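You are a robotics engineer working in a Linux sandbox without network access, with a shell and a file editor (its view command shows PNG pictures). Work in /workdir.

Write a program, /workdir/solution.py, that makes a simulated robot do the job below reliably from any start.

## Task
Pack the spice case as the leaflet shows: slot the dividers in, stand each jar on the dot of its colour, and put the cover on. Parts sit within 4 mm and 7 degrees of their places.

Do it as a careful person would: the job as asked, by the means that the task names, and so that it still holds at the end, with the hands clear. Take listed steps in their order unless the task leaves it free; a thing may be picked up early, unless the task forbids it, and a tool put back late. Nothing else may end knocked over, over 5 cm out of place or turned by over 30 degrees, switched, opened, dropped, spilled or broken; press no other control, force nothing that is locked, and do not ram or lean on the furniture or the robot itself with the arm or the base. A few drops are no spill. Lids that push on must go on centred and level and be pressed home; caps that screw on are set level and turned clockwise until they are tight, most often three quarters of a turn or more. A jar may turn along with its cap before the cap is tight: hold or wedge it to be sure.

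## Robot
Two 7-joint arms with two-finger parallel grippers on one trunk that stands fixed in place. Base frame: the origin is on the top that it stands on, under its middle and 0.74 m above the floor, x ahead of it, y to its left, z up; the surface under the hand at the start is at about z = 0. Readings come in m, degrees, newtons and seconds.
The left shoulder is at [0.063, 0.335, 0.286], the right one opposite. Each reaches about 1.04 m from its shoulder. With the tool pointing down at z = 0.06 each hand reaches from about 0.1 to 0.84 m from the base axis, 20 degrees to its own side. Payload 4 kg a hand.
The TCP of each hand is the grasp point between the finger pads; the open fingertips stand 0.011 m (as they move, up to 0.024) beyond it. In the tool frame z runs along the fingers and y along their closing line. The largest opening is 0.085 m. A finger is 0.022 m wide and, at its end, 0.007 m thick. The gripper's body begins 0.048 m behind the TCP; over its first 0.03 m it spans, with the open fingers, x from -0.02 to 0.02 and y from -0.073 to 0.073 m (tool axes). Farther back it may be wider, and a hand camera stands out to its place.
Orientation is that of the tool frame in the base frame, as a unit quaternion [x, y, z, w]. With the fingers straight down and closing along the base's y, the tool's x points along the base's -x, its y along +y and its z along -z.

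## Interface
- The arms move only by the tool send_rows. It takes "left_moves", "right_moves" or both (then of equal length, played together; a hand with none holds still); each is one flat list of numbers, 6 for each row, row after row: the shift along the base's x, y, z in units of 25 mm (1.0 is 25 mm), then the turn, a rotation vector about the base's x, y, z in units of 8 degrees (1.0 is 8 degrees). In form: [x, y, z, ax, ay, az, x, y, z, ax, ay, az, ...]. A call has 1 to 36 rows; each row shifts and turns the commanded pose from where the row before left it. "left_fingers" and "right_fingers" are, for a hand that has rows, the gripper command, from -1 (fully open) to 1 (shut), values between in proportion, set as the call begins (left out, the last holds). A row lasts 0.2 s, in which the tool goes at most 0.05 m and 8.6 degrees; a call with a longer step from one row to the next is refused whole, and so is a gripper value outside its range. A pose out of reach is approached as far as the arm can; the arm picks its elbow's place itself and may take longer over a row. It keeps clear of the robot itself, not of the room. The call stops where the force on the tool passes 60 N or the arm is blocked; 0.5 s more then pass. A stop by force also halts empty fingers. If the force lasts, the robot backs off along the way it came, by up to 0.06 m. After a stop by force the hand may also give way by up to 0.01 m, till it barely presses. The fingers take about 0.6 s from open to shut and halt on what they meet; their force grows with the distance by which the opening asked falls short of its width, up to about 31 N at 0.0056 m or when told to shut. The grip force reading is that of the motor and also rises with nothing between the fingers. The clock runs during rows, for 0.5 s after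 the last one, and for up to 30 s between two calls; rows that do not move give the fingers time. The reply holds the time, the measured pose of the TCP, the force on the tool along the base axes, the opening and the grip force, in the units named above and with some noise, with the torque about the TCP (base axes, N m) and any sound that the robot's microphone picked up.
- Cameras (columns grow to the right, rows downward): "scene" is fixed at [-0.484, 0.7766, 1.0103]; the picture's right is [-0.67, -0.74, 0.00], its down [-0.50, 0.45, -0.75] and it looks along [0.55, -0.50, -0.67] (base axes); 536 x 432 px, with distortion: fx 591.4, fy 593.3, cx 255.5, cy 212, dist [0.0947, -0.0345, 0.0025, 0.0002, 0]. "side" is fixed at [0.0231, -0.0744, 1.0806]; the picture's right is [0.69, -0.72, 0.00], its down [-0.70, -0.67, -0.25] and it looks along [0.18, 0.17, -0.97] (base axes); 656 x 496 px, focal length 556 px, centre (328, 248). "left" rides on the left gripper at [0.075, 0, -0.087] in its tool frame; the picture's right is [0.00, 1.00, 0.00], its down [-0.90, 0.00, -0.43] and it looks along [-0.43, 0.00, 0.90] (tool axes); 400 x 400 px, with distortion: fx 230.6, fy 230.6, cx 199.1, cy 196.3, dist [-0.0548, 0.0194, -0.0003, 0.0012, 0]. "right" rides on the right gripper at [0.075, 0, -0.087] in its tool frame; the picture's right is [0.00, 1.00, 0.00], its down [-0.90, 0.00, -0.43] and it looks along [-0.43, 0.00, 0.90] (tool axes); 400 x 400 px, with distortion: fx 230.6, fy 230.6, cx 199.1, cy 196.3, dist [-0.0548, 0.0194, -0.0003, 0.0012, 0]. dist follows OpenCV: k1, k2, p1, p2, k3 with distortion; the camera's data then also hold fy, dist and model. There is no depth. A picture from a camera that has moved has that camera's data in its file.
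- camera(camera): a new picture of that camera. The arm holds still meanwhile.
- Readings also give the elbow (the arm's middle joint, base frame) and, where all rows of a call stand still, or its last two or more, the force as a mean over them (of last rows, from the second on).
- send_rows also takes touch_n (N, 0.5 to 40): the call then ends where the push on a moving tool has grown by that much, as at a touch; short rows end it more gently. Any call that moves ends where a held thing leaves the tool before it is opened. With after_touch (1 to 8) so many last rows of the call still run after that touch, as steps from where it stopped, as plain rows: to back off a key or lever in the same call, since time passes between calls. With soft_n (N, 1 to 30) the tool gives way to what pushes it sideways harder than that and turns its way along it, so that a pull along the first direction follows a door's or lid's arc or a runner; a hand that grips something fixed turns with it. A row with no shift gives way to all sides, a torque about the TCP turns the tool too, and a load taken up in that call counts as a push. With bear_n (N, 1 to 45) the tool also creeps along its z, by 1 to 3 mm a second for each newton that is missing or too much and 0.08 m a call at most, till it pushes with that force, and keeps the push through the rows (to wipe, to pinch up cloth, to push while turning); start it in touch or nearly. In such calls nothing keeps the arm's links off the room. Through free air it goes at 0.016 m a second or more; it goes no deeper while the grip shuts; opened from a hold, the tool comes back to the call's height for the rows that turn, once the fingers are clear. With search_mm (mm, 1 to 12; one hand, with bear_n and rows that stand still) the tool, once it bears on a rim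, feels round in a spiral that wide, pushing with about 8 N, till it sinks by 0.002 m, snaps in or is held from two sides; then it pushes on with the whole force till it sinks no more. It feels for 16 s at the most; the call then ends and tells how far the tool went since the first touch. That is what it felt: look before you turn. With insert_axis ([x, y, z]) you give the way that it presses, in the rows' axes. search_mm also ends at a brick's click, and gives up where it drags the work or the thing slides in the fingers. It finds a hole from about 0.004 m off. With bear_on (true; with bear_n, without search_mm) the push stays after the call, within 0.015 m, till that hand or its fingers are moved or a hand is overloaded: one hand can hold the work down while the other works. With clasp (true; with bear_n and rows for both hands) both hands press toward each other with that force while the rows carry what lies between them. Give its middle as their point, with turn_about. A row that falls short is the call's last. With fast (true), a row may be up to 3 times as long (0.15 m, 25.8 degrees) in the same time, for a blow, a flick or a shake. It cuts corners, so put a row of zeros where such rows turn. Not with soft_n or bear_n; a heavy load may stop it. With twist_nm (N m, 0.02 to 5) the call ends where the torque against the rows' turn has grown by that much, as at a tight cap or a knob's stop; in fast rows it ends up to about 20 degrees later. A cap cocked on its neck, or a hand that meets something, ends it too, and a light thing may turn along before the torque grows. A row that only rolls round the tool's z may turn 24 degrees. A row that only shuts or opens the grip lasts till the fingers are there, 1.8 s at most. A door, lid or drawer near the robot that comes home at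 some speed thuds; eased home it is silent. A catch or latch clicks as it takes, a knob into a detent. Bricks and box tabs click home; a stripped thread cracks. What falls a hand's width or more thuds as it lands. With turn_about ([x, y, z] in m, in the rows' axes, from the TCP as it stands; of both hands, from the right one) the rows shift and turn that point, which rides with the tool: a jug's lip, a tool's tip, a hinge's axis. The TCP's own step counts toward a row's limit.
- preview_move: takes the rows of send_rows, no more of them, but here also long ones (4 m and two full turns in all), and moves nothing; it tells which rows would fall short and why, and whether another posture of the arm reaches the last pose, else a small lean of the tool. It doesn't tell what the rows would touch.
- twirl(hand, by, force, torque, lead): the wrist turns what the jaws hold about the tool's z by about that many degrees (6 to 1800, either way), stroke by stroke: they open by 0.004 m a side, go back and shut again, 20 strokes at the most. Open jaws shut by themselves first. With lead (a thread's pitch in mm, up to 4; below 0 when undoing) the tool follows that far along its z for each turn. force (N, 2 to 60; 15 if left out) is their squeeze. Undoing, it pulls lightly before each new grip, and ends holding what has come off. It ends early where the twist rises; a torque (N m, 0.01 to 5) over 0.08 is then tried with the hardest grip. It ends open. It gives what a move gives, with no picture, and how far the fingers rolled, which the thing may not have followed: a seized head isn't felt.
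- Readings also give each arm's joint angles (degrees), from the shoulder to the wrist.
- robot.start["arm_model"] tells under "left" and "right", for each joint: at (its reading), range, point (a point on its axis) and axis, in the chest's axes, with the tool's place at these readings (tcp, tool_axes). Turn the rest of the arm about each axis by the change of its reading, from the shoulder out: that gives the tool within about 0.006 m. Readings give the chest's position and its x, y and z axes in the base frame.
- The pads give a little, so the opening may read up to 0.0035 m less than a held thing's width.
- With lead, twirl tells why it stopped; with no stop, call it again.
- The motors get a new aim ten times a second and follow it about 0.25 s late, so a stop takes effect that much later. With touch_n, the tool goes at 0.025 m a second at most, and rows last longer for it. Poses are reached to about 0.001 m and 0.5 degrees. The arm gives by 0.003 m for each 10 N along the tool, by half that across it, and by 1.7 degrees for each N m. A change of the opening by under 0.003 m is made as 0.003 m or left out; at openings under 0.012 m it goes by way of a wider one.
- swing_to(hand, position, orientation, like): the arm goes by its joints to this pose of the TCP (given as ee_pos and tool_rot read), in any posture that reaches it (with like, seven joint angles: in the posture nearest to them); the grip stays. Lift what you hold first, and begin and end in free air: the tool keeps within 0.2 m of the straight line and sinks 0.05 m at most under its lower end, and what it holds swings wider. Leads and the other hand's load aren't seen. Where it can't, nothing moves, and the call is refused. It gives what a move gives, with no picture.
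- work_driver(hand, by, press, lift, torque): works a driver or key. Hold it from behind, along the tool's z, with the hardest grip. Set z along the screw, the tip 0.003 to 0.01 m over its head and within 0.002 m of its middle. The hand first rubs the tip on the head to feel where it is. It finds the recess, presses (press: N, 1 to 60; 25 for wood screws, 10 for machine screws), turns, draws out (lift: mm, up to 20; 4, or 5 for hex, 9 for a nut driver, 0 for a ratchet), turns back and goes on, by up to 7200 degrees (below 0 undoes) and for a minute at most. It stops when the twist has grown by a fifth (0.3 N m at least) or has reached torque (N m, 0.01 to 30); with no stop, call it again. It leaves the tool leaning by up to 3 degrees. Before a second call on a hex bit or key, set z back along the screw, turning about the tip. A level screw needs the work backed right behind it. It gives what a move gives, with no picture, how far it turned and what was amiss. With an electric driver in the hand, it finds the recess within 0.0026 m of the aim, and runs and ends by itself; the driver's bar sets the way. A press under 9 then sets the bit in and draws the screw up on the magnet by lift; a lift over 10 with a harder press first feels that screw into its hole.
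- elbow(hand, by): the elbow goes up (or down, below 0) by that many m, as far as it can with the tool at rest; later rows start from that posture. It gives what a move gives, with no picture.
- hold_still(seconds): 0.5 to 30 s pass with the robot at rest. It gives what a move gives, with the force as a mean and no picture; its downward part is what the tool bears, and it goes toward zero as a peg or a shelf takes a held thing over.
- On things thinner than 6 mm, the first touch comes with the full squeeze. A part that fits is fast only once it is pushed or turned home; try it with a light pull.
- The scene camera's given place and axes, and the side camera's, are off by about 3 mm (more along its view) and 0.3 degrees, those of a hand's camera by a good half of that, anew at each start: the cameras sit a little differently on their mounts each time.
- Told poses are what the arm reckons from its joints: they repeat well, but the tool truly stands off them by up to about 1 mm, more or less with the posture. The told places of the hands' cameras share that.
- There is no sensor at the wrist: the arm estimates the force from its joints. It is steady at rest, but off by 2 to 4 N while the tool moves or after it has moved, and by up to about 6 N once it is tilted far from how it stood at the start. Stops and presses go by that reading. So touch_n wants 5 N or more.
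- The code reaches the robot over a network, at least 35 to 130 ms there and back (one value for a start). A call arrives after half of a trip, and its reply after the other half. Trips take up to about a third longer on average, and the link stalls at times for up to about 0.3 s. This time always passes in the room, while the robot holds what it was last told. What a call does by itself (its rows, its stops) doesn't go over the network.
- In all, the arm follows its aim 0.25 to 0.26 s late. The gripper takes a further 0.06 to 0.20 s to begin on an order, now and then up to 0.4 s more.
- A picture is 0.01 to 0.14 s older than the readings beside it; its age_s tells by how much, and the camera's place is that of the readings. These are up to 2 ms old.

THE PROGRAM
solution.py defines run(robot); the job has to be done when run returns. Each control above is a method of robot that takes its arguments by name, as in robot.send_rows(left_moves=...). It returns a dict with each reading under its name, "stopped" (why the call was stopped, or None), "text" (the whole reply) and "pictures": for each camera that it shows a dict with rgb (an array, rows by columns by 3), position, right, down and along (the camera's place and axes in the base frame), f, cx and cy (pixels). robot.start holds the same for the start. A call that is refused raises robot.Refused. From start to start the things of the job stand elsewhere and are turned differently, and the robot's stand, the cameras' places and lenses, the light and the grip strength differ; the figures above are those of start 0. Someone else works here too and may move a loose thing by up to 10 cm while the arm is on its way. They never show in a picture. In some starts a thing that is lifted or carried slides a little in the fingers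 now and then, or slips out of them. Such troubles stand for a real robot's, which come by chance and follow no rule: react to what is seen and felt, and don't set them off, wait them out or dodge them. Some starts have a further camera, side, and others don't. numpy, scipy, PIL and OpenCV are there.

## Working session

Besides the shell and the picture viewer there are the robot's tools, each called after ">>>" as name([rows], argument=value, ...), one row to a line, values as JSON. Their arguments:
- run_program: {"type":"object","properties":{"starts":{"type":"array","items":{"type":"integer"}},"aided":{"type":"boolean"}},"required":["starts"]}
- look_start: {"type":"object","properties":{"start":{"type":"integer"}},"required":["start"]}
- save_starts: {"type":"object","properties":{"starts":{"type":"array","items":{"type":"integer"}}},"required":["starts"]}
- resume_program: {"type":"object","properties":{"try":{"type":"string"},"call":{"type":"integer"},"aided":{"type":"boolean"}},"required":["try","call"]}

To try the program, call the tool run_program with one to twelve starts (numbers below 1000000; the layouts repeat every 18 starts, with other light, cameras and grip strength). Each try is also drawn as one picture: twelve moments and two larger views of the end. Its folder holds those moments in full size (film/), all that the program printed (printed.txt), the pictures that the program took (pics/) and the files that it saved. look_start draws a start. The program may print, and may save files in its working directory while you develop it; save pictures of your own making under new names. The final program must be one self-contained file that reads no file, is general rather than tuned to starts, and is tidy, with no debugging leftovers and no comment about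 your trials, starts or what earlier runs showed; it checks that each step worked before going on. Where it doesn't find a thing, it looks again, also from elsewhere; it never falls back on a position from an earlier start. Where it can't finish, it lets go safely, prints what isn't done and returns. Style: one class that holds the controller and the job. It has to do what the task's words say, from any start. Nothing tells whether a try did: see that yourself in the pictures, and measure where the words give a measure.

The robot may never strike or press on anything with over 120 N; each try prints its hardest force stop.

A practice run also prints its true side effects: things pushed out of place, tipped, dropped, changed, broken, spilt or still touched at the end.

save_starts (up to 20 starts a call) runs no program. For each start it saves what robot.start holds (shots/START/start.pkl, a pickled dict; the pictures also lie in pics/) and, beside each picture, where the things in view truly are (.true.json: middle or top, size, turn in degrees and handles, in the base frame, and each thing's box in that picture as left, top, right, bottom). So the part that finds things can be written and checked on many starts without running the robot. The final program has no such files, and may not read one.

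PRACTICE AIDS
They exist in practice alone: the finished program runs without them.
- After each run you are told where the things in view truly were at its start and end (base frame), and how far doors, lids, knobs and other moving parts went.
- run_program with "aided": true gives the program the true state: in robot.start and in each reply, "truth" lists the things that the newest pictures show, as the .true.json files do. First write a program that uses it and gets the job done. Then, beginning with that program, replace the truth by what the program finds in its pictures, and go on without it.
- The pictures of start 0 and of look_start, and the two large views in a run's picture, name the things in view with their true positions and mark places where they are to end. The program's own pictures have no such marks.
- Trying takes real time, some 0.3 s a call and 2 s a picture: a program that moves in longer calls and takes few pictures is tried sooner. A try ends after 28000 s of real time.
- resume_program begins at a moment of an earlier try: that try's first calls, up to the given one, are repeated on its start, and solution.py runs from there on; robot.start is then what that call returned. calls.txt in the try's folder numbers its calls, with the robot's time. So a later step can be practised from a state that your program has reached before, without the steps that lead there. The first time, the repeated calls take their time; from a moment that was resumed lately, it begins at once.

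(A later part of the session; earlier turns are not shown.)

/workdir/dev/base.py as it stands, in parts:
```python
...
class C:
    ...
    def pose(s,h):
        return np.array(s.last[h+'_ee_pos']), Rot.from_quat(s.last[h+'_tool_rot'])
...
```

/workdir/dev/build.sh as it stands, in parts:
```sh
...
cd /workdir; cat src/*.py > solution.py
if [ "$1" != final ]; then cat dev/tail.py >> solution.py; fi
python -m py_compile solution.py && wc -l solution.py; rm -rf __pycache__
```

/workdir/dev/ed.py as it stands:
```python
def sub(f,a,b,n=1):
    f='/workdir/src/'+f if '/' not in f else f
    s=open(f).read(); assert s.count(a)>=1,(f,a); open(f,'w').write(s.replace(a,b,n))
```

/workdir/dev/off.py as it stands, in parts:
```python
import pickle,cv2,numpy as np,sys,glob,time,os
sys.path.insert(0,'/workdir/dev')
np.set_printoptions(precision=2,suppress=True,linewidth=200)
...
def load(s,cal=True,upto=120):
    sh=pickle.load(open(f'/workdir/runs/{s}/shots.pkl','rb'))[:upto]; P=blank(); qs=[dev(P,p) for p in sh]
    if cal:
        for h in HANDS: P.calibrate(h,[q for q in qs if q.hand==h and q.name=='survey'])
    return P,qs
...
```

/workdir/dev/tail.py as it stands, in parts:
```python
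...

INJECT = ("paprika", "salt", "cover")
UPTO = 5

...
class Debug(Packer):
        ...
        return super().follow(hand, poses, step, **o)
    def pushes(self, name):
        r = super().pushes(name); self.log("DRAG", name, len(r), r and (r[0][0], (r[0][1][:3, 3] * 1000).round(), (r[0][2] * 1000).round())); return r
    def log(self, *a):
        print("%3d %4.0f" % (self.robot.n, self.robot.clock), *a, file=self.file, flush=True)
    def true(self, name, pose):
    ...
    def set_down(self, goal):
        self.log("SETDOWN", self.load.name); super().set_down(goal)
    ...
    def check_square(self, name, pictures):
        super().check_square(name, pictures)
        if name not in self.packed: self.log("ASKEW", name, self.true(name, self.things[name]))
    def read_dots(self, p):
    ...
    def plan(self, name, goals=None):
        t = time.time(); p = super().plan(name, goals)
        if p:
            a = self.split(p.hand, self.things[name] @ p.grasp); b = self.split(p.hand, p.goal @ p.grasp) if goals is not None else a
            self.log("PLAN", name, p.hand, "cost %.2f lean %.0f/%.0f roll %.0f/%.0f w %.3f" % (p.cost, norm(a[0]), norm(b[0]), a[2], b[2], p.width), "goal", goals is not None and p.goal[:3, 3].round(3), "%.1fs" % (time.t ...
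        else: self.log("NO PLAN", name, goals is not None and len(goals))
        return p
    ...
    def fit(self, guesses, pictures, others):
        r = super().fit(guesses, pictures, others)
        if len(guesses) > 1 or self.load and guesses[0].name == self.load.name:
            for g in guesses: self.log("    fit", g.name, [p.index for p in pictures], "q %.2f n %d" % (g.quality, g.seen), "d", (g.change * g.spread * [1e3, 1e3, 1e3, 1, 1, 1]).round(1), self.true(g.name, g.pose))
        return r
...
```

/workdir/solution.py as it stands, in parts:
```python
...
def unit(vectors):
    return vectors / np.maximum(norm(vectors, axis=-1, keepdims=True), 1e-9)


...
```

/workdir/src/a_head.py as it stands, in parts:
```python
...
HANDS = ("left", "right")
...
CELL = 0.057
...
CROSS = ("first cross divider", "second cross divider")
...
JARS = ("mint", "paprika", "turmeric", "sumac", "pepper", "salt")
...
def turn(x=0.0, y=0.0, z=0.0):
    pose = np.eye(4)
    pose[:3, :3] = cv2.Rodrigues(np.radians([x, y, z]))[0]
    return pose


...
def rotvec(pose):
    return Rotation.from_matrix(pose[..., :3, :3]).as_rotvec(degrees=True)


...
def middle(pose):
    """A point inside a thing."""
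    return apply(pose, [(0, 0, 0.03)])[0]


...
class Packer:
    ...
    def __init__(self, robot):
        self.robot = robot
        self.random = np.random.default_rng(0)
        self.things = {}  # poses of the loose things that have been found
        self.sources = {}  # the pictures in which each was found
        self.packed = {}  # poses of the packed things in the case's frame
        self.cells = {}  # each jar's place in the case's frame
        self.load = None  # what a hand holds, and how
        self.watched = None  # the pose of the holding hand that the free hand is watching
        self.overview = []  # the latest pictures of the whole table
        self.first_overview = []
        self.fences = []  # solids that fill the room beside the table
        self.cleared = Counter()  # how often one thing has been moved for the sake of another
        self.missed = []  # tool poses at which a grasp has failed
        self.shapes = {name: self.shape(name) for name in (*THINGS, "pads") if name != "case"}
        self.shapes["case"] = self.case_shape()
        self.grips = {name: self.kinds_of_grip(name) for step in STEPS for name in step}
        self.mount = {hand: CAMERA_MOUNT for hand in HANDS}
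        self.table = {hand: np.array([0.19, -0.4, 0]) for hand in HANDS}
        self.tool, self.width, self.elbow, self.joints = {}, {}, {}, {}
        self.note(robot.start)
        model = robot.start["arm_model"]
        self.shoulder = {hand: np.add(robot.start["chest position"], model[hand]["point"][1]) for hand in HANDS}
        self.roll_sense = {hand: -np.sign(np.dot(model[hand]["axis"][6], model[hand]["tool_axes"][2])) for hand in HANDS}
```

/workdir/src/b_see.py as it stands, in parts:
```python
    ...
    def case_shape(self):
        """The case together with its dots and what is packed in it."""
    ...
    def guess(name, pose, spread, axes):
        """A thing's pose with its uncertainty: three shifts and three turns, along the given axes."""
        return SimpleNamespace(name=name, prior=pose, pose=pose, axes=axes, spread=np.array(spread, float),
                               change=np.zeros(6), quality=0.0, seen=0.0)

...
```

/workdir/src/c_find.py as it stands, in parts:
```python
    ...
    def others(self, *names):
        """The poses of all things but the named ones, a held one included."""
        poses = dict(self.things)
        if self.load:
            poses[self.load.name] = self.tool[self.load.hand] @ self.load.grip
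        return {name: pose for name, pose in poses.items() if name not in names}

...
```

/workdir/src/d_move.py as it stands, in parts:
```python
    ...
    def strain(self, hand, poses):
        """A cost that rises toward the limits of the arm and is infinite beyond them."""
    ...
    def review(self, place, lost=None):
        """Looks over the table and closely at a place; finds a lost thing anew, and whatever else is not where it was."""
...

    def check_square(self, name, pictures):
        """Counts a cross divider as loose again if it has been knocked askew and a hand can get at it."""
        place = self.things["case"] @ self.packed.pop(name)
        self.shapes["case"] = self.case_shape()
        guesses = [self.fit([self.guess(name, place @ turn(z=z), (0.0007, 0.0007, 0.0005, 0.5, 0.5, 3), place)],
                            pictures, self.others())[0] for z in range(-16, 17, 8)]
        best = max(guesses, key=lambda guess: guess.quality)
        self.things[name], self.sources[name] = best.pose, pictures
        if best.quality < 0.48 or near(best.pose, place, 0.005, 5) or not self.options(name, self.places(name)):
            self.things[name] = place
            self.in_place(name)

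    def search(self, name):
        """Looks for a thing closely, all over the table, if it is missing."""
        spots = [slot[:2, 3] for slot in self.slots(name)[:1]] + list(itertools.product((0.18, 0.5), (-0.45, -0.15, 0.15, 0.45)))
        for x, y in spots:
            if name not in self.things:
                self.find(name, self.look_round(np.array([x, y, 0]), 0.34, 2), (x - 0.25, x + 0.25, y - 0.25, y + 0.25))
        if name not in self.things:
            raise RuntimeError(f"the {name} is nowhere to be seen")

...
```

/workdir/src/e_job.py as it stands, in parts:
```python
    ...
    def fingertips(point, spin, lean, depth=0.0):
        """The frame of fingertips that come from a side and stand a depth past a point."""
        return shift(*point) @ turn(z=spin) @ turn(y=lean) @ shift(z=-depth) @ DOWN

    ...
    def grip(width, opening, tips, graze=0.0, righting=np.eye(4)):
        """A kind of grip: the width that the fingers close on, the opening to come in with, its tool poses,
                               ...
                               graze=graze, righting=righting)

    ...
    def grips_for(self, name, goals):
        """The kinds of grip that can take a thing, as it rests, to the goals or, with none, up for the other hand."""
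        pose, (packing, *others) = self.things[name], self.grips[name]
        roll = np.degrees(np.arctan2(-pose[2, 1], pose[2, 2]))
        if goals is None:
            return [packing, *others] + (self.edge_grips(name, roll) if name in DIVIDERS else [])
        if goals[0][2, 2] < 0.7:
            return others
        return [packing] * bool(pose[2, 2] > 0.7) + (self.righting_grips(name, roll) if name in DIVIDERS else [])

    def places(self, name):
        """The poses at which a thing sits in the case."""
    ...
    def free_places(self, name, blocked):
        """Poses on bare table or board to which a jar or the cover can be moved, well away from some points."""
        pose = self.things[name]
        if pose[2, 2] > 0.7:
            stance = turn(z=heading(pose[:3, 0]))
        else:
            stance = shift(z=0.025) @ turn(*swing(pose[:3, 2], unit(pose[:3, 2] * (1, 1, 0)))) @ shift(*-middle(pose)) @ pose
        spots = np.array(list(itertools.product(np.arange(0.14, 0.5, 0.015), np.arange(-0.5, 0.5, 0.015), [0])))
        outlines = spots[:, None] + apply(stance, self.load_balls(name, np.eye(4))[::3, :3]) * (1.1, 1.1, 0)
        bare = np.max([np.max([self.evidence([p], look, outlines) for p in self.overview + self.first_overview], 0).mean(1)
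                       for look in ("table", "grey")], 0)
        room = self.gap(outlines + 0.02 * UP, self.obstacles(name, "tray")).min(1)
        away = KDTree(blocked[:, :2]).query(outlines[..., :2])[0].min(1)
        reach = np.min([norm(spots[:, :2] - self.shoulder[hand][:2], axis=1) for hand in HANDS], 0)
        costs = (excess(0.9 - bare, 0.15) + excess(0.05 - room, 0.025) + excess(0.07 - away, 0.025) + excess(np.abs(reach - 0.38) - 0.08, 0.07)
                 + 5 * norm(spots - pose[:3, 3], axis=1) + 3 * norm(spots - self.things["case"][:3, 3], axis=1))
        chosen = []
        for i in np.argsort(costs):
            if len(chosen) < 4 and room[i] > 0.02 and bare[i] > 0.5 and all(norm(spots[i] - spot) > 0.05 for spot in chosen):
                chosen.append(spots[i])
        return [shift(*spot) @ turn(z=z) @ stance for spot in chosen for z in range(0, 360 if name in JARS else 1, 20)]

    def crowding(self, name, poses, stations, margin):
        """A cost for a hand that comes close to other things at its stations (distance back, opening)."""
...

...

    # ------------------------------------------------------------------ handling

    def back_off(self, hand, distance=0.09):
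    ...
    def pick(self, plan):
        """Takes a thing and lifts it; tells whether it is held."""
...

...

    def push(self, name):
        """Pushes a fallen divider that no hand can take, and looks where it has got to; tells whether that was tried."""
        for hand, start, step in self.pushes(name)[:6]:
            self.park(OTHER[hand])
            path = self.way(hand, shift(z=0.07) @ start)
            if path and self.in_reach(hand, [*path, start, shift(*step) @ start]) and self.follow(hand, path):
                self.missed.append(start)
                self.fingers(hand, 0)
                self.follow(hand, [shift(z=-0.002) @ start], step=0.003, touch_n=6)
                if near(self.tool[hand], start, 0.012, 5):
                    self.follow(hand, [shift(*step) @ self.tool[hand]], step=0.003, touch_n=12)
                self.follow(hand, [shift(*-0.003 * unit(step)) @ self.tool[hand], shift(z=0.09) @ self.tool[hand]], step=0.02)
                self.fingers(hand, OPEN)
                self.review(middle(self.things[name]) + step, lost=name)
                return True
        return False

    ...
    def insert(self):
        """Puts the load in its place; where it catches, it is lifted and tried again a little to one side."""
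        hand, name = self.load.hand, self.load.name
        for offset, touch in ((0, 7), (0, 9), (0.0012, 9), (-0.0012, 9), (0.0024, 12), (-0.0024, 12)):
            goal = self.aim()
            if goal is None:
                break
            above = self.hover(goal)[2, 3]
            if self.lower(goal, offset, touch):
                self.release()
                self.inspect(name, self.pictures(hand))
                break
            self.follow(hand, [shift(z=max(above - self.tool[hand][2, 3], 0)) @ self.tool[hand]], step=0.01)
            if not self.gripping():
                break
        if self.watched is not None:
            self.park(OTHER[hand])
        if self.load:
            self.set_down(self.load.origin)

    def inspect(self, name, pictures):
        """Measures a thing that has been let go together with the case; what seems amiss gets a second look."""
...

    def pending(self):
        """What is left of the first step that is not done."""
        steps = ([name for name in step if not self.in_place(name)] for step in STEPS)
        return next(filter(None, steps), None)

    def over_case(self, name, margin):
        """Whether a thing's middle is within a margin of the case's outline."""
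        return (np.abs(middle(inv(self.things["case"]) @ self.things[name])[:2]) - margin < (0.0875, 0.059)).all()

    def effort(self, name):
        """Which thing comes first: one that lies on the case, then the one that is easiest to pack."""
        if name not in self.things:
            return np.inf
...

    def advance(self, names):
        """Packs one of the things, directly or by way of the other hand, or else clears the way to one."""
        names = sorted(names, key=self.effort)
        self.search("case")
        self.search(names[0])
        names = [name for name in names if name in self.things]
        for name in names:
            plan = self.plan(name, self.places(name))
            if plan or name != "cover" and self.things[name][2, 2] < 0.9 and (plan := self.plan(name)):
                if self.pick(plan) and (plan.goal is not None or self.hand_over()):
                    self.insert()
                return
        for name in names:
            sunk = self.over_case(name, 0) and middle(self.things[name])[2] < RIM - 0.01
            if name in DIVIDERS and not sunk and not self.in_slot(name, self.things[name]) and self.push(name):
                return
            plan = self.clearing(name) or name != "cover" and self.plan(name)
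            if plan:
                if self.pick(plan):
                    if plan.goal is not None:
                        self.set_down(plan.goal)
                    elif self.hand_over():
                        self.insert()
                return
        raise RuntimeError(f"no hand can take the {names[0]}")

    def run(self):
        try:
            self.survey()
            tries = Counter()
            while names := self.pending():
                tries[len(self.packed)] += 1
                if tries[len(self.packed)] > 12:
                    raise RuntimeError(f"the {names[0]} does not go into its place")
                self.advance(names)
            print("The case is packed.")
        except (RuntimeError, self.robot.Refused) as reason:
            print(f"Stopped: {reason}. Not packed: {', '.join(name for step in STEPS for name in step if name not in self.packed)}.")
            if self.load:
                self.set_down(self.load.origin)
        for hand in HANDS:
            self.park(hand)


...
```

```bash
cd /workdir; grep -n "def slots" -A22 src/c_find.py; sed -n 60,135p src/d_move.py; cat dev/ed.py
```

```text
119:    def slots(self, name):
120-        return [self.things["rack"] @ shift(*slot) for slot in SLOTS.get(name, ())] if "rack" in self.things else []
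121-
122-    def in_slot(self, name, pose):
123-        return any(self.alike(name, pose, slot, 0.015, 10) for slot in self.slots(name))
124-
125-    def homes(self, name):
126-        """Where a thing belongs: in the board's slots and in the case."""
127-        return self.slots(name) + ([self.places(name)[0]] if self.cells and name in sum(STEPS, ()) else [])
128-
129-    def prospects(self, name, pictures, area):
130-        """Lists of poses at which a thing may be: where it belongs, where it may rest, where it may have fallen."""
131-        yield self.homes(name)
132-        if name in JARS:
133-            def stances(heights, tilts):
134-                return [shift(z=height) @ turn(z=z) @ turn(y=tilt) @ shift(z=-0.035)
135-                        for height in heights for tilt in tilts for z in range(0, 360 if tilt % 180 else 1, 30)]
136-
137-            yield self.scan(name, stances([0.04], [0]) + stances([0.029], [90]), pictures, area)
138-            yield self.scan(name, stances(np.arange(0.036, 0.11, 0.016), range(0, 181, 30)), pictures, area)
139-        elif name in DIVIDERS:
140-            yield self.fallen(name, pictures, area)
141-            yield self.lying(name, pictures, area)
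        return np.column_stack([apply(grip, points), np.full(len(points), 0.001)])

    def clearance(self, poses, balls, solids):
        """For each tool pose, the least distance of the balls from the table and the solids."""
        points = apply(np.asarray(poses), balls[:, :3])
        return (np.minimum(points[..., 2], self.gap(points, solids)) - balls[:, 3]).min(-1)

    def sweep(self, hand, start, goal, roll):
        """Poses along a line that bends round the shoulder; the wrist rolls the way that keeps it in its range."""
        (lean_a, bearing_a, roll_a), (lean_b, bearing_b, roll_b) = self.split(hand, start), self.split(hand, goal)
        yaw = bearing_a + roll + wrap(roll_a - roll)
        spin = bearing_b + roll_b - yaw
        if abs(wrap(spin)) < 20:
            spin = wrap(spin)
        line = goal[:3, 3] - start[:3, 3]
        count = int(np.ceil(max(norm(line) / 0.035, np.hypot(spin, norm(lean_b - lean_a)) / 7.5, 1)))
        poses = []
        for t in np.arange(1, count) / count:
            pose = shift(*(start[:3, 3] + t * line)) @ turn(*(lean_a + t * (lean_b - lean_a))) @ turn(z=yaw + t * spin + 180) @ DOWN
            span = self.span(hand, pose)
            lack = np.sqrt(max(0.255 ** 2 - span[2] ** 2, 0.15 ** 2)) - norm(span[:2])
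            poses.append(shift(*(max(lack, 0) * unit(span[:2]))) @ pose)
        return poses + [goal], yaw + spin - bearing_b

    def route(self, hand, start, goal, roll, balls, solids):
        """Poses that lead up, across and down, as low as keeps the balls clear; None if there is no room."""
        ends = np.array([start, goal])
        lowest = (apply(ends, balls[:, :3])[..., 2] - balls[:, 3]).min(1)
        levels = ends[:, 2, 3] + np.maximum(CRUISE - lowest, 0)
        best = (0.008, None)
        for rise, lead in itertools.product((0, 0.05, 0.1, 0.16, 0.23, 0.3), (None, 0, 1)):
            stops = [shift(z=max(level, levels.min() + rise) - pose[2, 3]) @ pose for level, pose in zip(levels, ends)]
            if lead is not None:
                stops.insert(1, shift(*(stops[1 - lead] - stops[lead])[:3, 3] / 2) @ stops[lead])
            stops = [start, *stops, goal]
            path, allowance, rolled = [], [], roll
            for i, (a, b) in enumerate(zip(stops, stops[1:])):
                if not near(a, b, 1e-4, 0.01):
                    leg, rolled = self.sweep(hand, a, b, rolled)
                    path += leg
                    allowance += [0.01 if i in (0, len(stops) - 2) else 0] * len(leg)
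            if norm(self.span(hand, np.array(path)), axis=-1).max() < 0.725:
                room = min((self.clearance(path, balls, solids) + allowance).min(), 0.03)
                room -= 0.006 * np.isinf(self.strain(hand, np.array(path))).sum()
                if room > best[0] + 0.002:
                    best = (room, path)
            if best[0] > 0.025:
                break
        return best[1]

    def way(self, hand, goal):
        """A route for the hand from where it is, or None."""
        if near(self.tool[hand], goal, 0.02, 10):
            return [goal]
        balls = self.hand_balls(self.width[hand])
        if self.holds(hand):
            balls = np.vstack([balls, self.load_balls(self.load.name, self.load.grip)])
        return self.route(hand, self.tool[hand], goal, self.roll(hand), balls, self.obstacles() + self.arm_solids(OTHER[hand]))

    def rows(self, hand, poses):
        chain = np.array([self.tool[hand], *poses])
        return np.hstack([np.diff(chain[:, :3, 3], axis=0) / 0.025, rotvec(chain[1:] @ inv(chain[:-1])) / 8])

    def in_reach(self, hand, poses):
        kept = np.unique(np.linspace(len(poses) - 1, 0, 36).round().astype(int))
        try:
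            reply = self.robot.preview_move(**{hand + "_moves": self.rows(hand, [poses[i] for i in kept]).ravel().tolist()})
        except self.robot.Refused:
            return False
        return "fall short" not in reply["text"]

    def follow(self, hand, poses, step=0.04, **options):
        """Moves through the poses in rows of at most one step; tells whether nothing stopped the hand."""
        rows = []
        for row in self.rows(hand, poses):
            count = int(np.ceil(max(norm(row[:3]) * 0.025 / step, norm(row[3:]) * 8 / 8.4, 1e-6)))
def sub(f,a,b,n=1):
    f='/workdir/src/'+f if '/' not in f else f
    s=open(f).read(); assert s.count(a)>=1,(f,a); open(f,'w').write(s.replace(a,b,n))
```

```bash
cd /workdir; cp -r src src_v6; cat > /tmp/e1.py <<'E'
import sys; sys.path.insert(0,'/workdir/dev')
from ed import sub
import re
s=open('/workdir/src/d_move.py').read()
a=s.index('    def check_square'); b=s.index('    def search')
s=s[:a]+'''    def check_square(self, name, pictures):
        """Measures how far a packed cross divider has been knocked askew."""
        place = self.places(name)[0]
        del self.packed[name]
        self.shapes["case"] = self.case_shape()
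        guesses = [self.fit([self.guess(name, place @ turn(z=z), (0.0007, 0.0007, 0.0005, 0.5, 0.5, 3), place)],
                            pictures, self.others())[0] for z in range(-16, 17, 8)]
        best = max(guesses, key=lambda guess: guess.quality)
        self.skew[name] = rotvec(inv(place) @ best.pose)[2] if best.quality > 0.5 else 0
        self.packed[name] = inv(self.things["case"]) @ place @ turn(z=self.skew[name])
        self.shapes["case"] = self.case_shape()

'''+s[b:]
open('/workdir/src/d_move.py','w').write(s)
sub('a_head.py','''        self.cells = {}  # each''','''        self.skew = dict.fromkeys(CROSS, 0)  # how far each cross divider stands askew
        self.cells = {}  # each''')
sub('e_job.py','''        if goals[0][2, 2] < 0.7:
            return others
        return [packing] * bool(pose[2, 2] > 0.7)''','''        if goals[0][2, 2] < 0.3:
            return others
        return [packing] * bool(pose[2, 2] > 0.3)''')
sub('e_job.py','''        if pose[2, 2] > 0.7:
            stance''','''        if pose[2, 2] > 0.3:
            stance''')
sub('e_job.py','''    # ------------------------------------------------------------------ handling
''','''    def squarings(self, name):
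        """Ways to push a cross divider square from a cell that it cuts into, best first, in the form of pushes."""
        place, skew, found = self.places(name)[0], self.skew[name], []
        reach = 0.047 * np.tan(np.radians(abs(skew))) + 0.004
        for end, spin, lean in itertools.product((-1, 1), (0, 180), (0, -15, 15)):
            side = np.sign(end * skew)
            starts = place @ self.grip(0, 0, [self.fingertips((end * 0.036, side * (0.008 + reach), 0.0395), spin, lean)]).grasps
            common = self.crowding(name, starts, ((0, 0), (0.05, 0)), 0.005) + abs(lean) / 15
            for hand in HANDS:
                cost = (common + self.strain(hand, starts))[0] + 2 * norm(place[:3, 3] - self.shoulder[hand])
                if np.isfinite(cost):
                    found.append((cost, hand, starts[0], -side * reach * place[:3, 1]))
        return [each[1:] for each in sorted(found, key=lambda each: each[0])]

    # ------------------------------------------------------------------ handling
''')
sub('e_job.py','''    def push(self, name):
        """Pushes a fallen divider that no hand can take, and looks where it has got to; tells whether that was tried."""
        for hand, start, step in self.pushes(name)[:6]:''','''    def push(self, name, ways):
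        """Pushes a divider in the first way that an arm can, and looks where it has got to; tells whether that was tried."""
        for hand, start, step in ways[:6]:''')
sub('e_job.py','''self.review(middle(self.things[name]) + step, lost=name)''','''self.review(middle(self.things.get(name, self.things["case"])) + step, lost=name)''')
sub('e_job.py','''and self.push(name):''','''and self.push(name, self.pushes(name)):''')
sub('e_job.py','''        if self.load:
            self.set_down(self.load.origin)

    def inspect''','''        if self.load:
            self.set_down(None if name in JARS else self.load.origin)

    def inspect''')
sub('e_job.py','''    def advance(self, names):''','''    def straighten(self, name):
        """Pushes an askew cross divider square, or takes out a jar that leaves no room for it; tells whether that was tried."""
        wedged = any(self.over_case(jar, 0.02) and self.things[jar][2, 2] < 0.98 for jar in JARS if jar in self.things)
        if abs(self.skew[name]) < 3.5 or wedged or self.cleared[name, name] > 4:
            return False
        if self.push(name, self.squarings(name)):
            self.cleared[name, name] += 1
            return True
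        for jar in set(JARS) & set(self.packed):
            x, y, _ = middle(inv(self.places(name)[0]) @ self.places(jar)[0])
            if abs(y) < CELL and np.sign(x * y) * self.skew[name] > 6:
                self.cleared[name, name] += 1
                self.things[jar] = self.things["case"] @ self.packed.pop(jar)
                self.shapes["case"] = self.case_shape()
                goals = self.free_places(jar, self.things["case"][None, :3, 3])
                if goals and (plan := self.plan(jar, goals)) and self.pick(plan):
                    self.set_down(plan.goal)
                return True
        return False

    def advance(self, names):''')
sub('e_job.py','''        names = sorted(names, key=self.effort)
        self.search("case")
        self.search(names[0])''','''        names = sorted(names, key=self.effort)
        self.search(names[0])''')
sub('e_job.py','''                self.advance(names)
            print''','''                if not any(self.straighten(name) for name in CROSS):
                    self.advance(names)
            print''')
sub('e_job.py','''        """What is left of the first step that is not done."""
''','''        """What is left of the first step that is not done."""
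        self.search("case")
''')
sub('dev/tail.py'.replace('dev','/workdir/dev'),'''        if name not in self.packed: self.log("ASKEW", name, self.true(name, self.things[name]))''','''        if abs(self.skew[name]) > 2: self.log("ASKEW", name, round(self.skew[name], 1), self.true(name, self.things["case"] @ self.packed[name]))
    def squarings(self, name):
        r = super().squarings(name); self.log("SQUARE", name, len(r), r and (r[0][0], (r[0][1][:3, 3] * 1000).round(), (r[0][2] * 1000).round())); return r''')
sub('/workdir/dev/tail.py','INJECT = ("paprika", "salt", "cover")','INJECT = ()')
E
python /tmp/e1.py; sed -n 276,317p src/d_move.py; grep -n "def find" -A32 src/c_find.py; grep -n "^ *\(4[01][0-9]\|37[0-9]\)" runs/022_start151/calls.txt | cut -c1-120 | sed -n 1,40p
```

```text
    def survey(self):
        """Calibrates the hand cameras, finds the things and reads the colours of the case's dots."""
        for hand in HANDS:
            x, y, z = self.tool[hand][:3, 3]
            self.fingers(hand, OPEN)
            self.follow(hand, [shift(0.36 - x, SIDE[hand] * np.clip(SIDE[hand] * y, 0.25, 0.35) - y, 0.33 - z) @ self.tool[hand]])
        for hand in HANDS:
            self.swing_to(hand, HOME[hand])
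        self.look_over_table()
        self.first_overview = self.overview
        for hand in HANDS:
            self.calibrate(hand, [picture for picture in self.overview if picture.hand == hand])
        for name in THINGS:
            self.find(name, self.overview)
        self.fences = [self.fence(side) for side in SIDE.values()]
        self.search("leaflet")
        self.search("case")
        if not self.read_dots(self.sources["case"]) and not self.read_dots(self.look_round(middle(self.things["case"]), 0.3, 3)):
            raise RuntimeError("the colours of the dots cannot be read")

    def fence(self, side):
        """A solid that begins just past the table's edge on one side."""
        ys = np.arange(0.46, 0.8, 0.005)
        points = np.array([[(x, side * y, 0) for x in np.arange(0.15, 0.6, 0.01)] for y in ys])
        table = np.maximum(self.evidence(self.overview, "ground", points), self.gap(points, self.solids(self.things)) < 0.001)
        edge = ys[np.argmax(np.cumsum(table.mean(1) - 0.4))]
        return shift(0.3, side * (edge + 0.22), 0.5), (0.6, 0.2, 0.5)

    def read_dots(self, pictures):
        """Gives each jar the cell whose dot has its colour; tells whether the colours were plain to see."""
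        case, walls = self.things["case"], self.solids({"case": self.things["case"]})
        scores = np.zeros((len(JARS), len(CELLS)))
        for j, cell in enumerate(CELLS):
            points = apply(case, circle(0.009, FLOOR, *cell, 6))
            views = [p for p in pictures if not self.hidden(self.eye(p)[:3, 3], points, walls, -0.001).any()]
            if views:
                scores[:, j] = [self.evidence(views, jar, points[None]).mean() for jar in JARS]
        jars, cells = linear_sum_assignment(-scores)
        self.cells = {JARS[i]: CELLS[j] for i, j in zip(jars, cells)}
        self.shapes["case"] = self.case_shape()
        return np.sort(scores[jars, cells])[1] > 0.3

215:    def find(self, name, pictures, area=TABLE):
216-        """Notes the pose at which the thing fits the pictures best and no other thing is; tells whether it fits anywhere."""
217-        guesses = []
218-        for poses in self.prospects(name, pictures, area):
219-            tried = []
220-            for pose in poses:
221-                if len(tried) >= (3 if any(guess.quality > 0.58 and guess.colour > 0.62 for guess in guesses) else 16):
222-                    break
223-                if not any(self.alike(name, pose, other, 0.02, 25) for other in tried) and self.possible(name, pose, 0.001):
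224-                    tried.append(pose)
225-                    guesses.append(self.refine(name, pose, pictures))
226-            best = max((guess for guess in guesses if guess.likely), key=lambda guess: 2 * guess.quality + guess.colour, default=None)
227-            if best and best.quality > 0.56:
228-                break
229-        if best:
230-            self.things[name], self.sources[name] = best.pose, pictures
231-            if self.astray(name, best.pose):
232-                self.things[name] = max(best.pose, best.pose @ UPSIDE_DOWN, key=lambda pose: self.notched(name, pose, pictures))
233-        return best is not None
234-
370:370 690.2 s send_rows
371:371 692.2 s send_rows
372:372 693.9 s send_rows
373:373 696.1 s send_rows
374:374 697.9 s send_rows
375:375 701.5 s hold_still
376:376 702.8 s send_rows
377:377 704.1 s send_rows
378:378 709.8 s send_rows
379:379 714.2 s swing_to
400:400 750.6 s camera
401:401 754.1 s send_rows
402:402 754.3 s preview_move
403:403 756.9 s send_rows
404:404 757.0 s camera
405:405 757.2 s preview_move
406:406 760.2 s send_rows
407:407 760.4 s camera
408:408 760.6 s preview_move
409:409 767.2 s send_rows
410:410 767.3 s camera
411:411 794.2 s send_rows
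412:412 794.3 s preview_move
413:413 797.4 s send_rows
414:414 797.4 s camera
415:415 799.9 s send_rows
416:416 800.0 s camera
417:417 802.2 s send_rows
418:418 803.4 s send_rows
419:419 804.4 s send_rows
```

```bash
cd /workdir; cat > /tmp/e2.py <<'E'
import sys; sys.path.insert(0,'/workdir/dev')
from ed import sub
sub('e_job.py','''        """What is left of the first step that is not done."""
        self.search("case")
''','''        """What is left of the first step that is not done."""
''')
sub('/workdir/dev/tail.py','UPTO = 5','KNOCK = (5, 8)\nUPTO = 5')
sub('/workdir/dev/tail.py','''    def pushes(self, name):''','''    def pending(self):
        r = super().pending(); n = len(self.packed)
        if n in KNOCK and n not in self.dropped:
            self.dropped.add(n); tries = [(a, s) for a in CROSS for s in (-1, 1)]
            for i in self.dice.permutation(4):
                name, s = tries[i]; old = self.skew[name]; self.skew[name] = s * 0.5
                ways = [(h, p, st + unit(st) * 0.0045) for h, p, st in self.squarings(name)]; self.skew[name] = old
                self.log("KNOCK", name, s, len(ways))
                if self.push(name, ways): break
            r = super().pending()
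        return r
    def pushes(self, name):''')
E
python /tmp/e2.py; dev/build.sh; python -c "import ast;ast.parse(open('solution.py').read())"; cat dev/sum.sh
```

```text
1878 solution.py
#!/bin/bash
# summary of noteworthy log lines
cd /workdir
for d in "$@"; do echo "=== $d: $(tail -1 runs/$d/printed.txt | cut -c1-150)"; grep -E "NO PLAN|ASKEW|INJECT|BEAR|DRAG|  find (long|first|second)|REVIEW|SEARCH|FAILED|REFUSED|SOUND|END|take False|HANDOVER|handover|SETDOWN|SLIPPED|Error|  truth|stop:" runs/$d/log.txt | grep -v "touch [67]$" | grep -v "^ 2[0-9] .*find" | sed -e "s/\['long divider.*'cover'\]/ALL/" -e 's/the force on the tool changed by as much as was asked.*touch/touch/' | cut -c1-130 | head -${N:-14}; done
```

>>> run_program(starts=[169,162,167,158], aided=true)

```text
start 169: the program ran to its end; ended at 1379 s after 713 calls; force stops 0; side effects: none; picture: runs/023_start169/film.png
truly, at the start (base frame, m): spice case middle [0.371, 0.054, 0.025], turned 86.0 degrees; long divider middle [0.305, 0.315, 0.031], turned -95.0 degrees; cross divider middle [0.242, 0.389, 0.031], turned -95.0 degrees; cross divider middle [0.23, 0.254, 0.031], turned -95.0 degrees; turmeric jar middle [0.417, -0.157, 0.044], turned 91.0 degrees; paprika jar middle [0.196, -0.04, 0.035], turned 170.0 degrees; mint jar middle [0.253, -0.226, 0.044], turned -22.0 degrees; salt jar middle [0.557, -0.443, 0.035], turned 73.0 degrees; pepper jar middle [0.188, -0.304, 0.04], turned 107.0 degrees; sumac jar middle [0.258, -0.475, 0.035], turned 77.0 degrees; spice case cover middle [0.453, 0.328, 0.047], turned 170.0 degrees; divider board middle [0.34, 0.312, 0.013], turned -95.0 degrees; jar board middle [0.345, -0.27, 0.005], turned -90.0 degrees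; spice case leaflet middle [0.605, 0.02, 0.133], turned -90.0 degrees; teal t-shirt middle [0.364, 0.604, 0.04], its own corners (two of the hem, then the upper outer ends) [[0.424, 0.63, 0.005], [0.373, 0.583, 0.005], [0.257, 0.616, 0.005], [0.339, 0.644, 0.005]], the middle of its top edge [0.348, 0.623, 0.083], 17% lying open; clothes basket middle [0.345, 0.592, 0.045], turned -90.0 degrees
truly, at the end (base frame, m): spice case middle [0.372, 0.053, 0.025], turned 85.0 degrees; long divider middle [0.372, 0.053, 0.026], turned -95.0 degrees; cross divider middle [0.374, 0.082, 0.026], turned 173.0 degrees; cross divider middle [0.37, 0.025, 0.026], turned -5.0 degrees; turmeric jar middle [0.339, -0.001, 0.039], turned 86.0 degrees; paprika jar middle [0.346, 0.055, 0.039], turned 165.0 degrees; mint jar middle [0.349, 0.115, 0.039], turned 17.0 degrees; salt jar middle [0.395, -0.006, 0.039], turned 128.0 degrees; pepper jar middle [0.401, 0.05, 0.039], turned -123.0 degrees; sumac jar middle [0.405, 0.108, 0.039], turned 21.0 degrees; spice case cover middle [0.373, 0.054, 0.065], turned 85.0 degrees; divider board middle [0.338, 0.312, 0.013], turned -95.0 degrees; jar board middle [0.345, -0.27, 0.005], turned -90.0 degrees; teal t-shirt middle [0.364, 0.604, 0.04], its own corners (two of the hem, then the upper outer ends) [[0.424, 0.63, 0.005], [0.373, 0.583, 0.005], [0.257, 0.616, 0.005], [0.339, 0.644, 0.005]], the middle of its top edge [0.348, 0.623, 0.083], 17% lying open; clothes basket middle [0.345, 0.592, 0.045], turned -90.0 degrees
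The case is packed.

start 162: the program ran to its end; ended at 879 s after 475 calls; force stops 0; side effects: none; picture: runs/023_start162/film.png
truly, at the start (base frame, m): spice case middle [0.323, 0.063, 0.025], turned 121.0 degrees; long divider middle [0.307, 0.373, 0.031], turned -90.0 degrees; cross divider middle [0.237, 0.44, 0.031], turned -90.0 degrees; cross divider middle [0.238, 0.304, 0.031], turned -90.0 degrees; turmeric jar middle [0.184, -0.273, 0.04], turned 110.0 degrees; paprika jar middle [0.399, -0.159, 0.044], turned 17.0 degrees; mint jar middle [0.111, -0.008, 0.035], turned -18.0 degrees; salt jar middle [0.45, -0.242, 0.044], turned -73.0 degrees; pepper jar middle [0.24, -0.15, 0.044], turned 3.0 degrees; sumac jar middle [0.32, -0.121, 0.044], turned -180.0 degrees; spice case cover middle [0.472, 0.391, 0.047], turned 0.0 degrees; divider board middle [0.342, 0.373, 0.013], turned -90.0 degrees; spice case leaflet middle [0.605, 0.07, 0.133], turned -90.0 degrees; jar board middle [0.345, -0.22, 0.005], turned -90.0 degrees; teal t-shirt middle [0.364, 0.654, 0.04], its own corners (two of the hem, then the upper outer ends) [[0.424, 0.68, 0.005], [0.373, 0.633, 0.005], [0.257, 0.666, 0.005], [0.339, 0.694, 0.005]], the middle of its top edge [0.348, 0.673, 0.083], 17% lying open; clothes basket middle [0.345, 0.642, 0.045], turned -90.0 degrees
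truly, at the end (base frame, m): spice case middle [0.322, 0.063, 0.025], turned 121.0 degrees; long divider middle [0.322, 0.063, 0.026], turned 121.0 degrees; cross divider middle [0.307, 0.087, 0.026], turned -148.0 degrees; cross divider middle [0.337, 0.039, 0.026], turned -144.0 degrees; turmeric jar middle [0.329, -0.001, 0.039], turned 112.0 degrees; paprika jar middle [0.297, 0.048, 0.039], turned 47.0 degrees; mint jar middle [0.268, 0.096, 0.039], turned -17.0 degrees; salt jar middle [0.375, 0.029, 0.039], turned -42.0 degrees; pepper jar middle [0.345, 0.08, 0.039], turned 3.0 degrees; sumac jar middle [0.316, 0.126, 0.039], turned -164.0 degrees; spice case cover middle [0.322, 0.063, 0.065], turned -59.0 degrees; divider board middle [0.342, 0.373, 0.013], turned -90.0 degrees; jar board middle [0.345, -0.22, 0.005], turned -90.0 degrees; teal t-shirt middle [0.364, 0.654, 0.04], its own corners (two of the hem, then the upper outer ends) [[0.424, 0.68, 0.005], [0.373, 0.633, 0.005], [0.257, 0.666, 0.005], [0.339, 0.694, 0.005]], the middle of its top edge [0.348, 0.673, 0.083], 17% lying open; clothes basket middle [0.345, 0.642, 0.045], turned -90.0 degrees; spice case leaflet middle [0.605, 0.07, 0.133], turned -90.0 degrees
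The case is packed.

start 167: the program ran to its end; ended at 967 s after 516 calls; force stops 0; side effects: none; picture: runs/023_start167/film.png
truly, at the start (base frame, m): spice case middle [0.356, 0.125, 0.025], turned -43.0 degrees; long divider middle [0.311, 0.415, 0.031], turned -90.0 degrees; cross divider middle [0.242, 0.484, 0.031], turned -90.0 degrees; cross divider middle [0.241, 0.348, 0.031], turned -90.0 degrees; turmeric jar middle [0.337, -0.271, 0.044], turned 104.0 degrees; paprika jar middle [0.43, -0.379, 0.035], turned -137.0 degrees; mint jar middle [0.268, -0.136, 0.044], turned -157.0 degrees; salt jar middle [0.405, -0.132, 0.044], turned -133.0 degrees; pepper jar middle [0.062, -0.182, 0.035], turned -9.0 degrees; sumac jar middle [0.513, -0.208, 0.035], turned 117.0 degrees; spice case cover middle [0.414, 0.414, 0.047], turned -90.0 degrees; divider board middle [0.346, 0.415, 0.013], turned -90.0 degrees; spice case leaflet middle [0.605, 0.12, 0.133], turned -90.0 degrees; jar board middle [0.341, -0.196, 0.005], turned -90.0 degrees; teal t-shirt middle [0.363, 0.704, 0.04], its own corners (two of the hem, then the upper outer ends) [[0.424, 0.73, 0.005], [0.373, 0.683, 0.005], [0.257, 0.716, 0.005], [0.339, 0.744, 0.005]], the middle of its top edge [0.348, 0.723, 0.083], 17% lying open; clothes basket middle [0.345, 0.692, 0.045], turned -90.0 degrees
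truly, at the end (base frame, m): spice case middle [0.357, 0.126, 0.025], turned -43.0 degrees; long divider middle [0.356, 0.127, 0.026], turned 137.0 degrees; cross divider middle [0.335, 0.146, 0.026], turned -139.0 degrees; cross divider middle [0.377, 0.107, 0.026], turned -133.0 degrees; turmeric jar middle [0.333, 0.185, 0.039], turned 152.0 degrees; paprika jar middle [0.376, 0.146, 0.039], turned -90.0 degrees; mint jar middle [0.417, 0.108, 0.039], turned -140.0 degrees; salt jar middle [0.294, 0.145, 0.039], turned -101.0 degrees; pepper jar middle [0.336, 0.105, 0.039], turned -19.0 degrees; sumac jar middle [0.379, 0.066, 0.039], turned 149.0 degrees; spice case cover middle [0.357, 0.125, 0.065], turned 137.0 degrees; divider board middle [0.344, 0.415, 0.013], turned -91.0 degrees; jar board middle [0.341, -0.196, 0.005], turned -90.0 degrees; spice case leaflet middle [0.605, 0.12, 0.133], turned -90.0 degrees; clothes basket middle [0.345, 0.692, 0.045], turned -90.0 degrees; teal t-shirt middle [0.363, 0.704, 0.04], its own corners (two of the hem, then the upper outer ends) [[0.424, 0.73, 0.005], [0.373, 0.683, 0.005], [0.257, 0.716, 0.005], [0.339, 0.744, 0.005]], the middle of its top edge [0.348, 0.723, 0.083], 17% lying open
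The case is packed.

start 158: the program ran to its end; ended at 1165 s after 650 calls; force stops 0; side effects: none; picture: runs/023_start158/film.png
truly, at the start (base frame, m): spice case middle [0.364, -0.051, 0.025], turned -172.0 degrees; long divider middle [0.301, 0.223, 0.031], turned -89.0 degrees; cross divider middle [0.23, 0.289, 0.031], turned -89.0 degrees; cross divider middle [0.233, 0.153, 0.031], turned -89.0 degrees; turmeric jar middle [0.272, -0.191, 0.035], turned -174.0 degrees; paprika jar middle [0.289, -0.533, 0.044], turned -40.0 degrees; mint jar middle [0.246, -0.365, 0.044], turned 86.0 degrees; salt jar middle [0.412, -0.515, 0.044], turned 67.0 degrees; pepper jar middle [0.363, -0.293, 0.044], turned -144.0 degrees; sumac jar middle [0.205, -0.534, 0.044], turned 173.0 degrees; spice case cover middle [0.487, 0.267, 0.046], turned -16.0 degrees; spice case leaflet middle [0.604, -0.081, 0.133], turned -90.0 degrees; divider board middle [0.336, 0.224, 0.013], turned -89.0 degrees; jar board middle [0.337, -0.407, 0.005], turned -91.0 degrees
truly, at the end (base frame, m): spice case middle [0.362, -0.051, 0.025], turned -172.0 degrees; long divider middle [0.361, -0.052, 0.026], turned -172.0 degrees; cross divider middle [0.332, -0.056, 0.026], turned -79.0 degrees; cross divider middle [0.39, -0.047, 0.026], turned -81.0 degrees; turmeric jar middle [0.421, -0.071, 0.039], turned 179.0 degrees; paprika jar middle [0.366, -0.079, 0.039], turned 42.0 degrees; mint jar middle [0.31, -0.088, 0.039], turned 140.0 degrees; salt jar middle [0.413, -0.016, 0.039], turned 139.0 degrees; pepper jar middle [0.353, -0.024, 0.039], turned -106.0 degrees; sumac jar middle [0.301, -0.032, 0.039], turned -89.0 degrees; spice case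 cover middle [0.362, -0.052, 0.065], turned 8.0 degrees; teal t-shirt middle [0.364, 0.504, 0.04], its own corners (two of the hem, then the upper outer ends) [[0.424, 0.53, 0.005], [0.373, 0.483, 0.005], [0.257, 0.516, 0.005], [0.339, 0.544, 0.005]], the middle of its top edge [0.348, 0.523, 0.083], 17% lying open; jar board middle [0.337, -0.407, 0.005], turned -91.0 degrees; clothes basket middle [0.345, 0.492, 0.045], turned -90.0 degrees; divider board middle [0.335, 0.224, 0.013], turned -89.0 degrees; spice case leaflet middle [0.604, -0.081, 0.133], turned -90.0 degrees
The case is packed.
```

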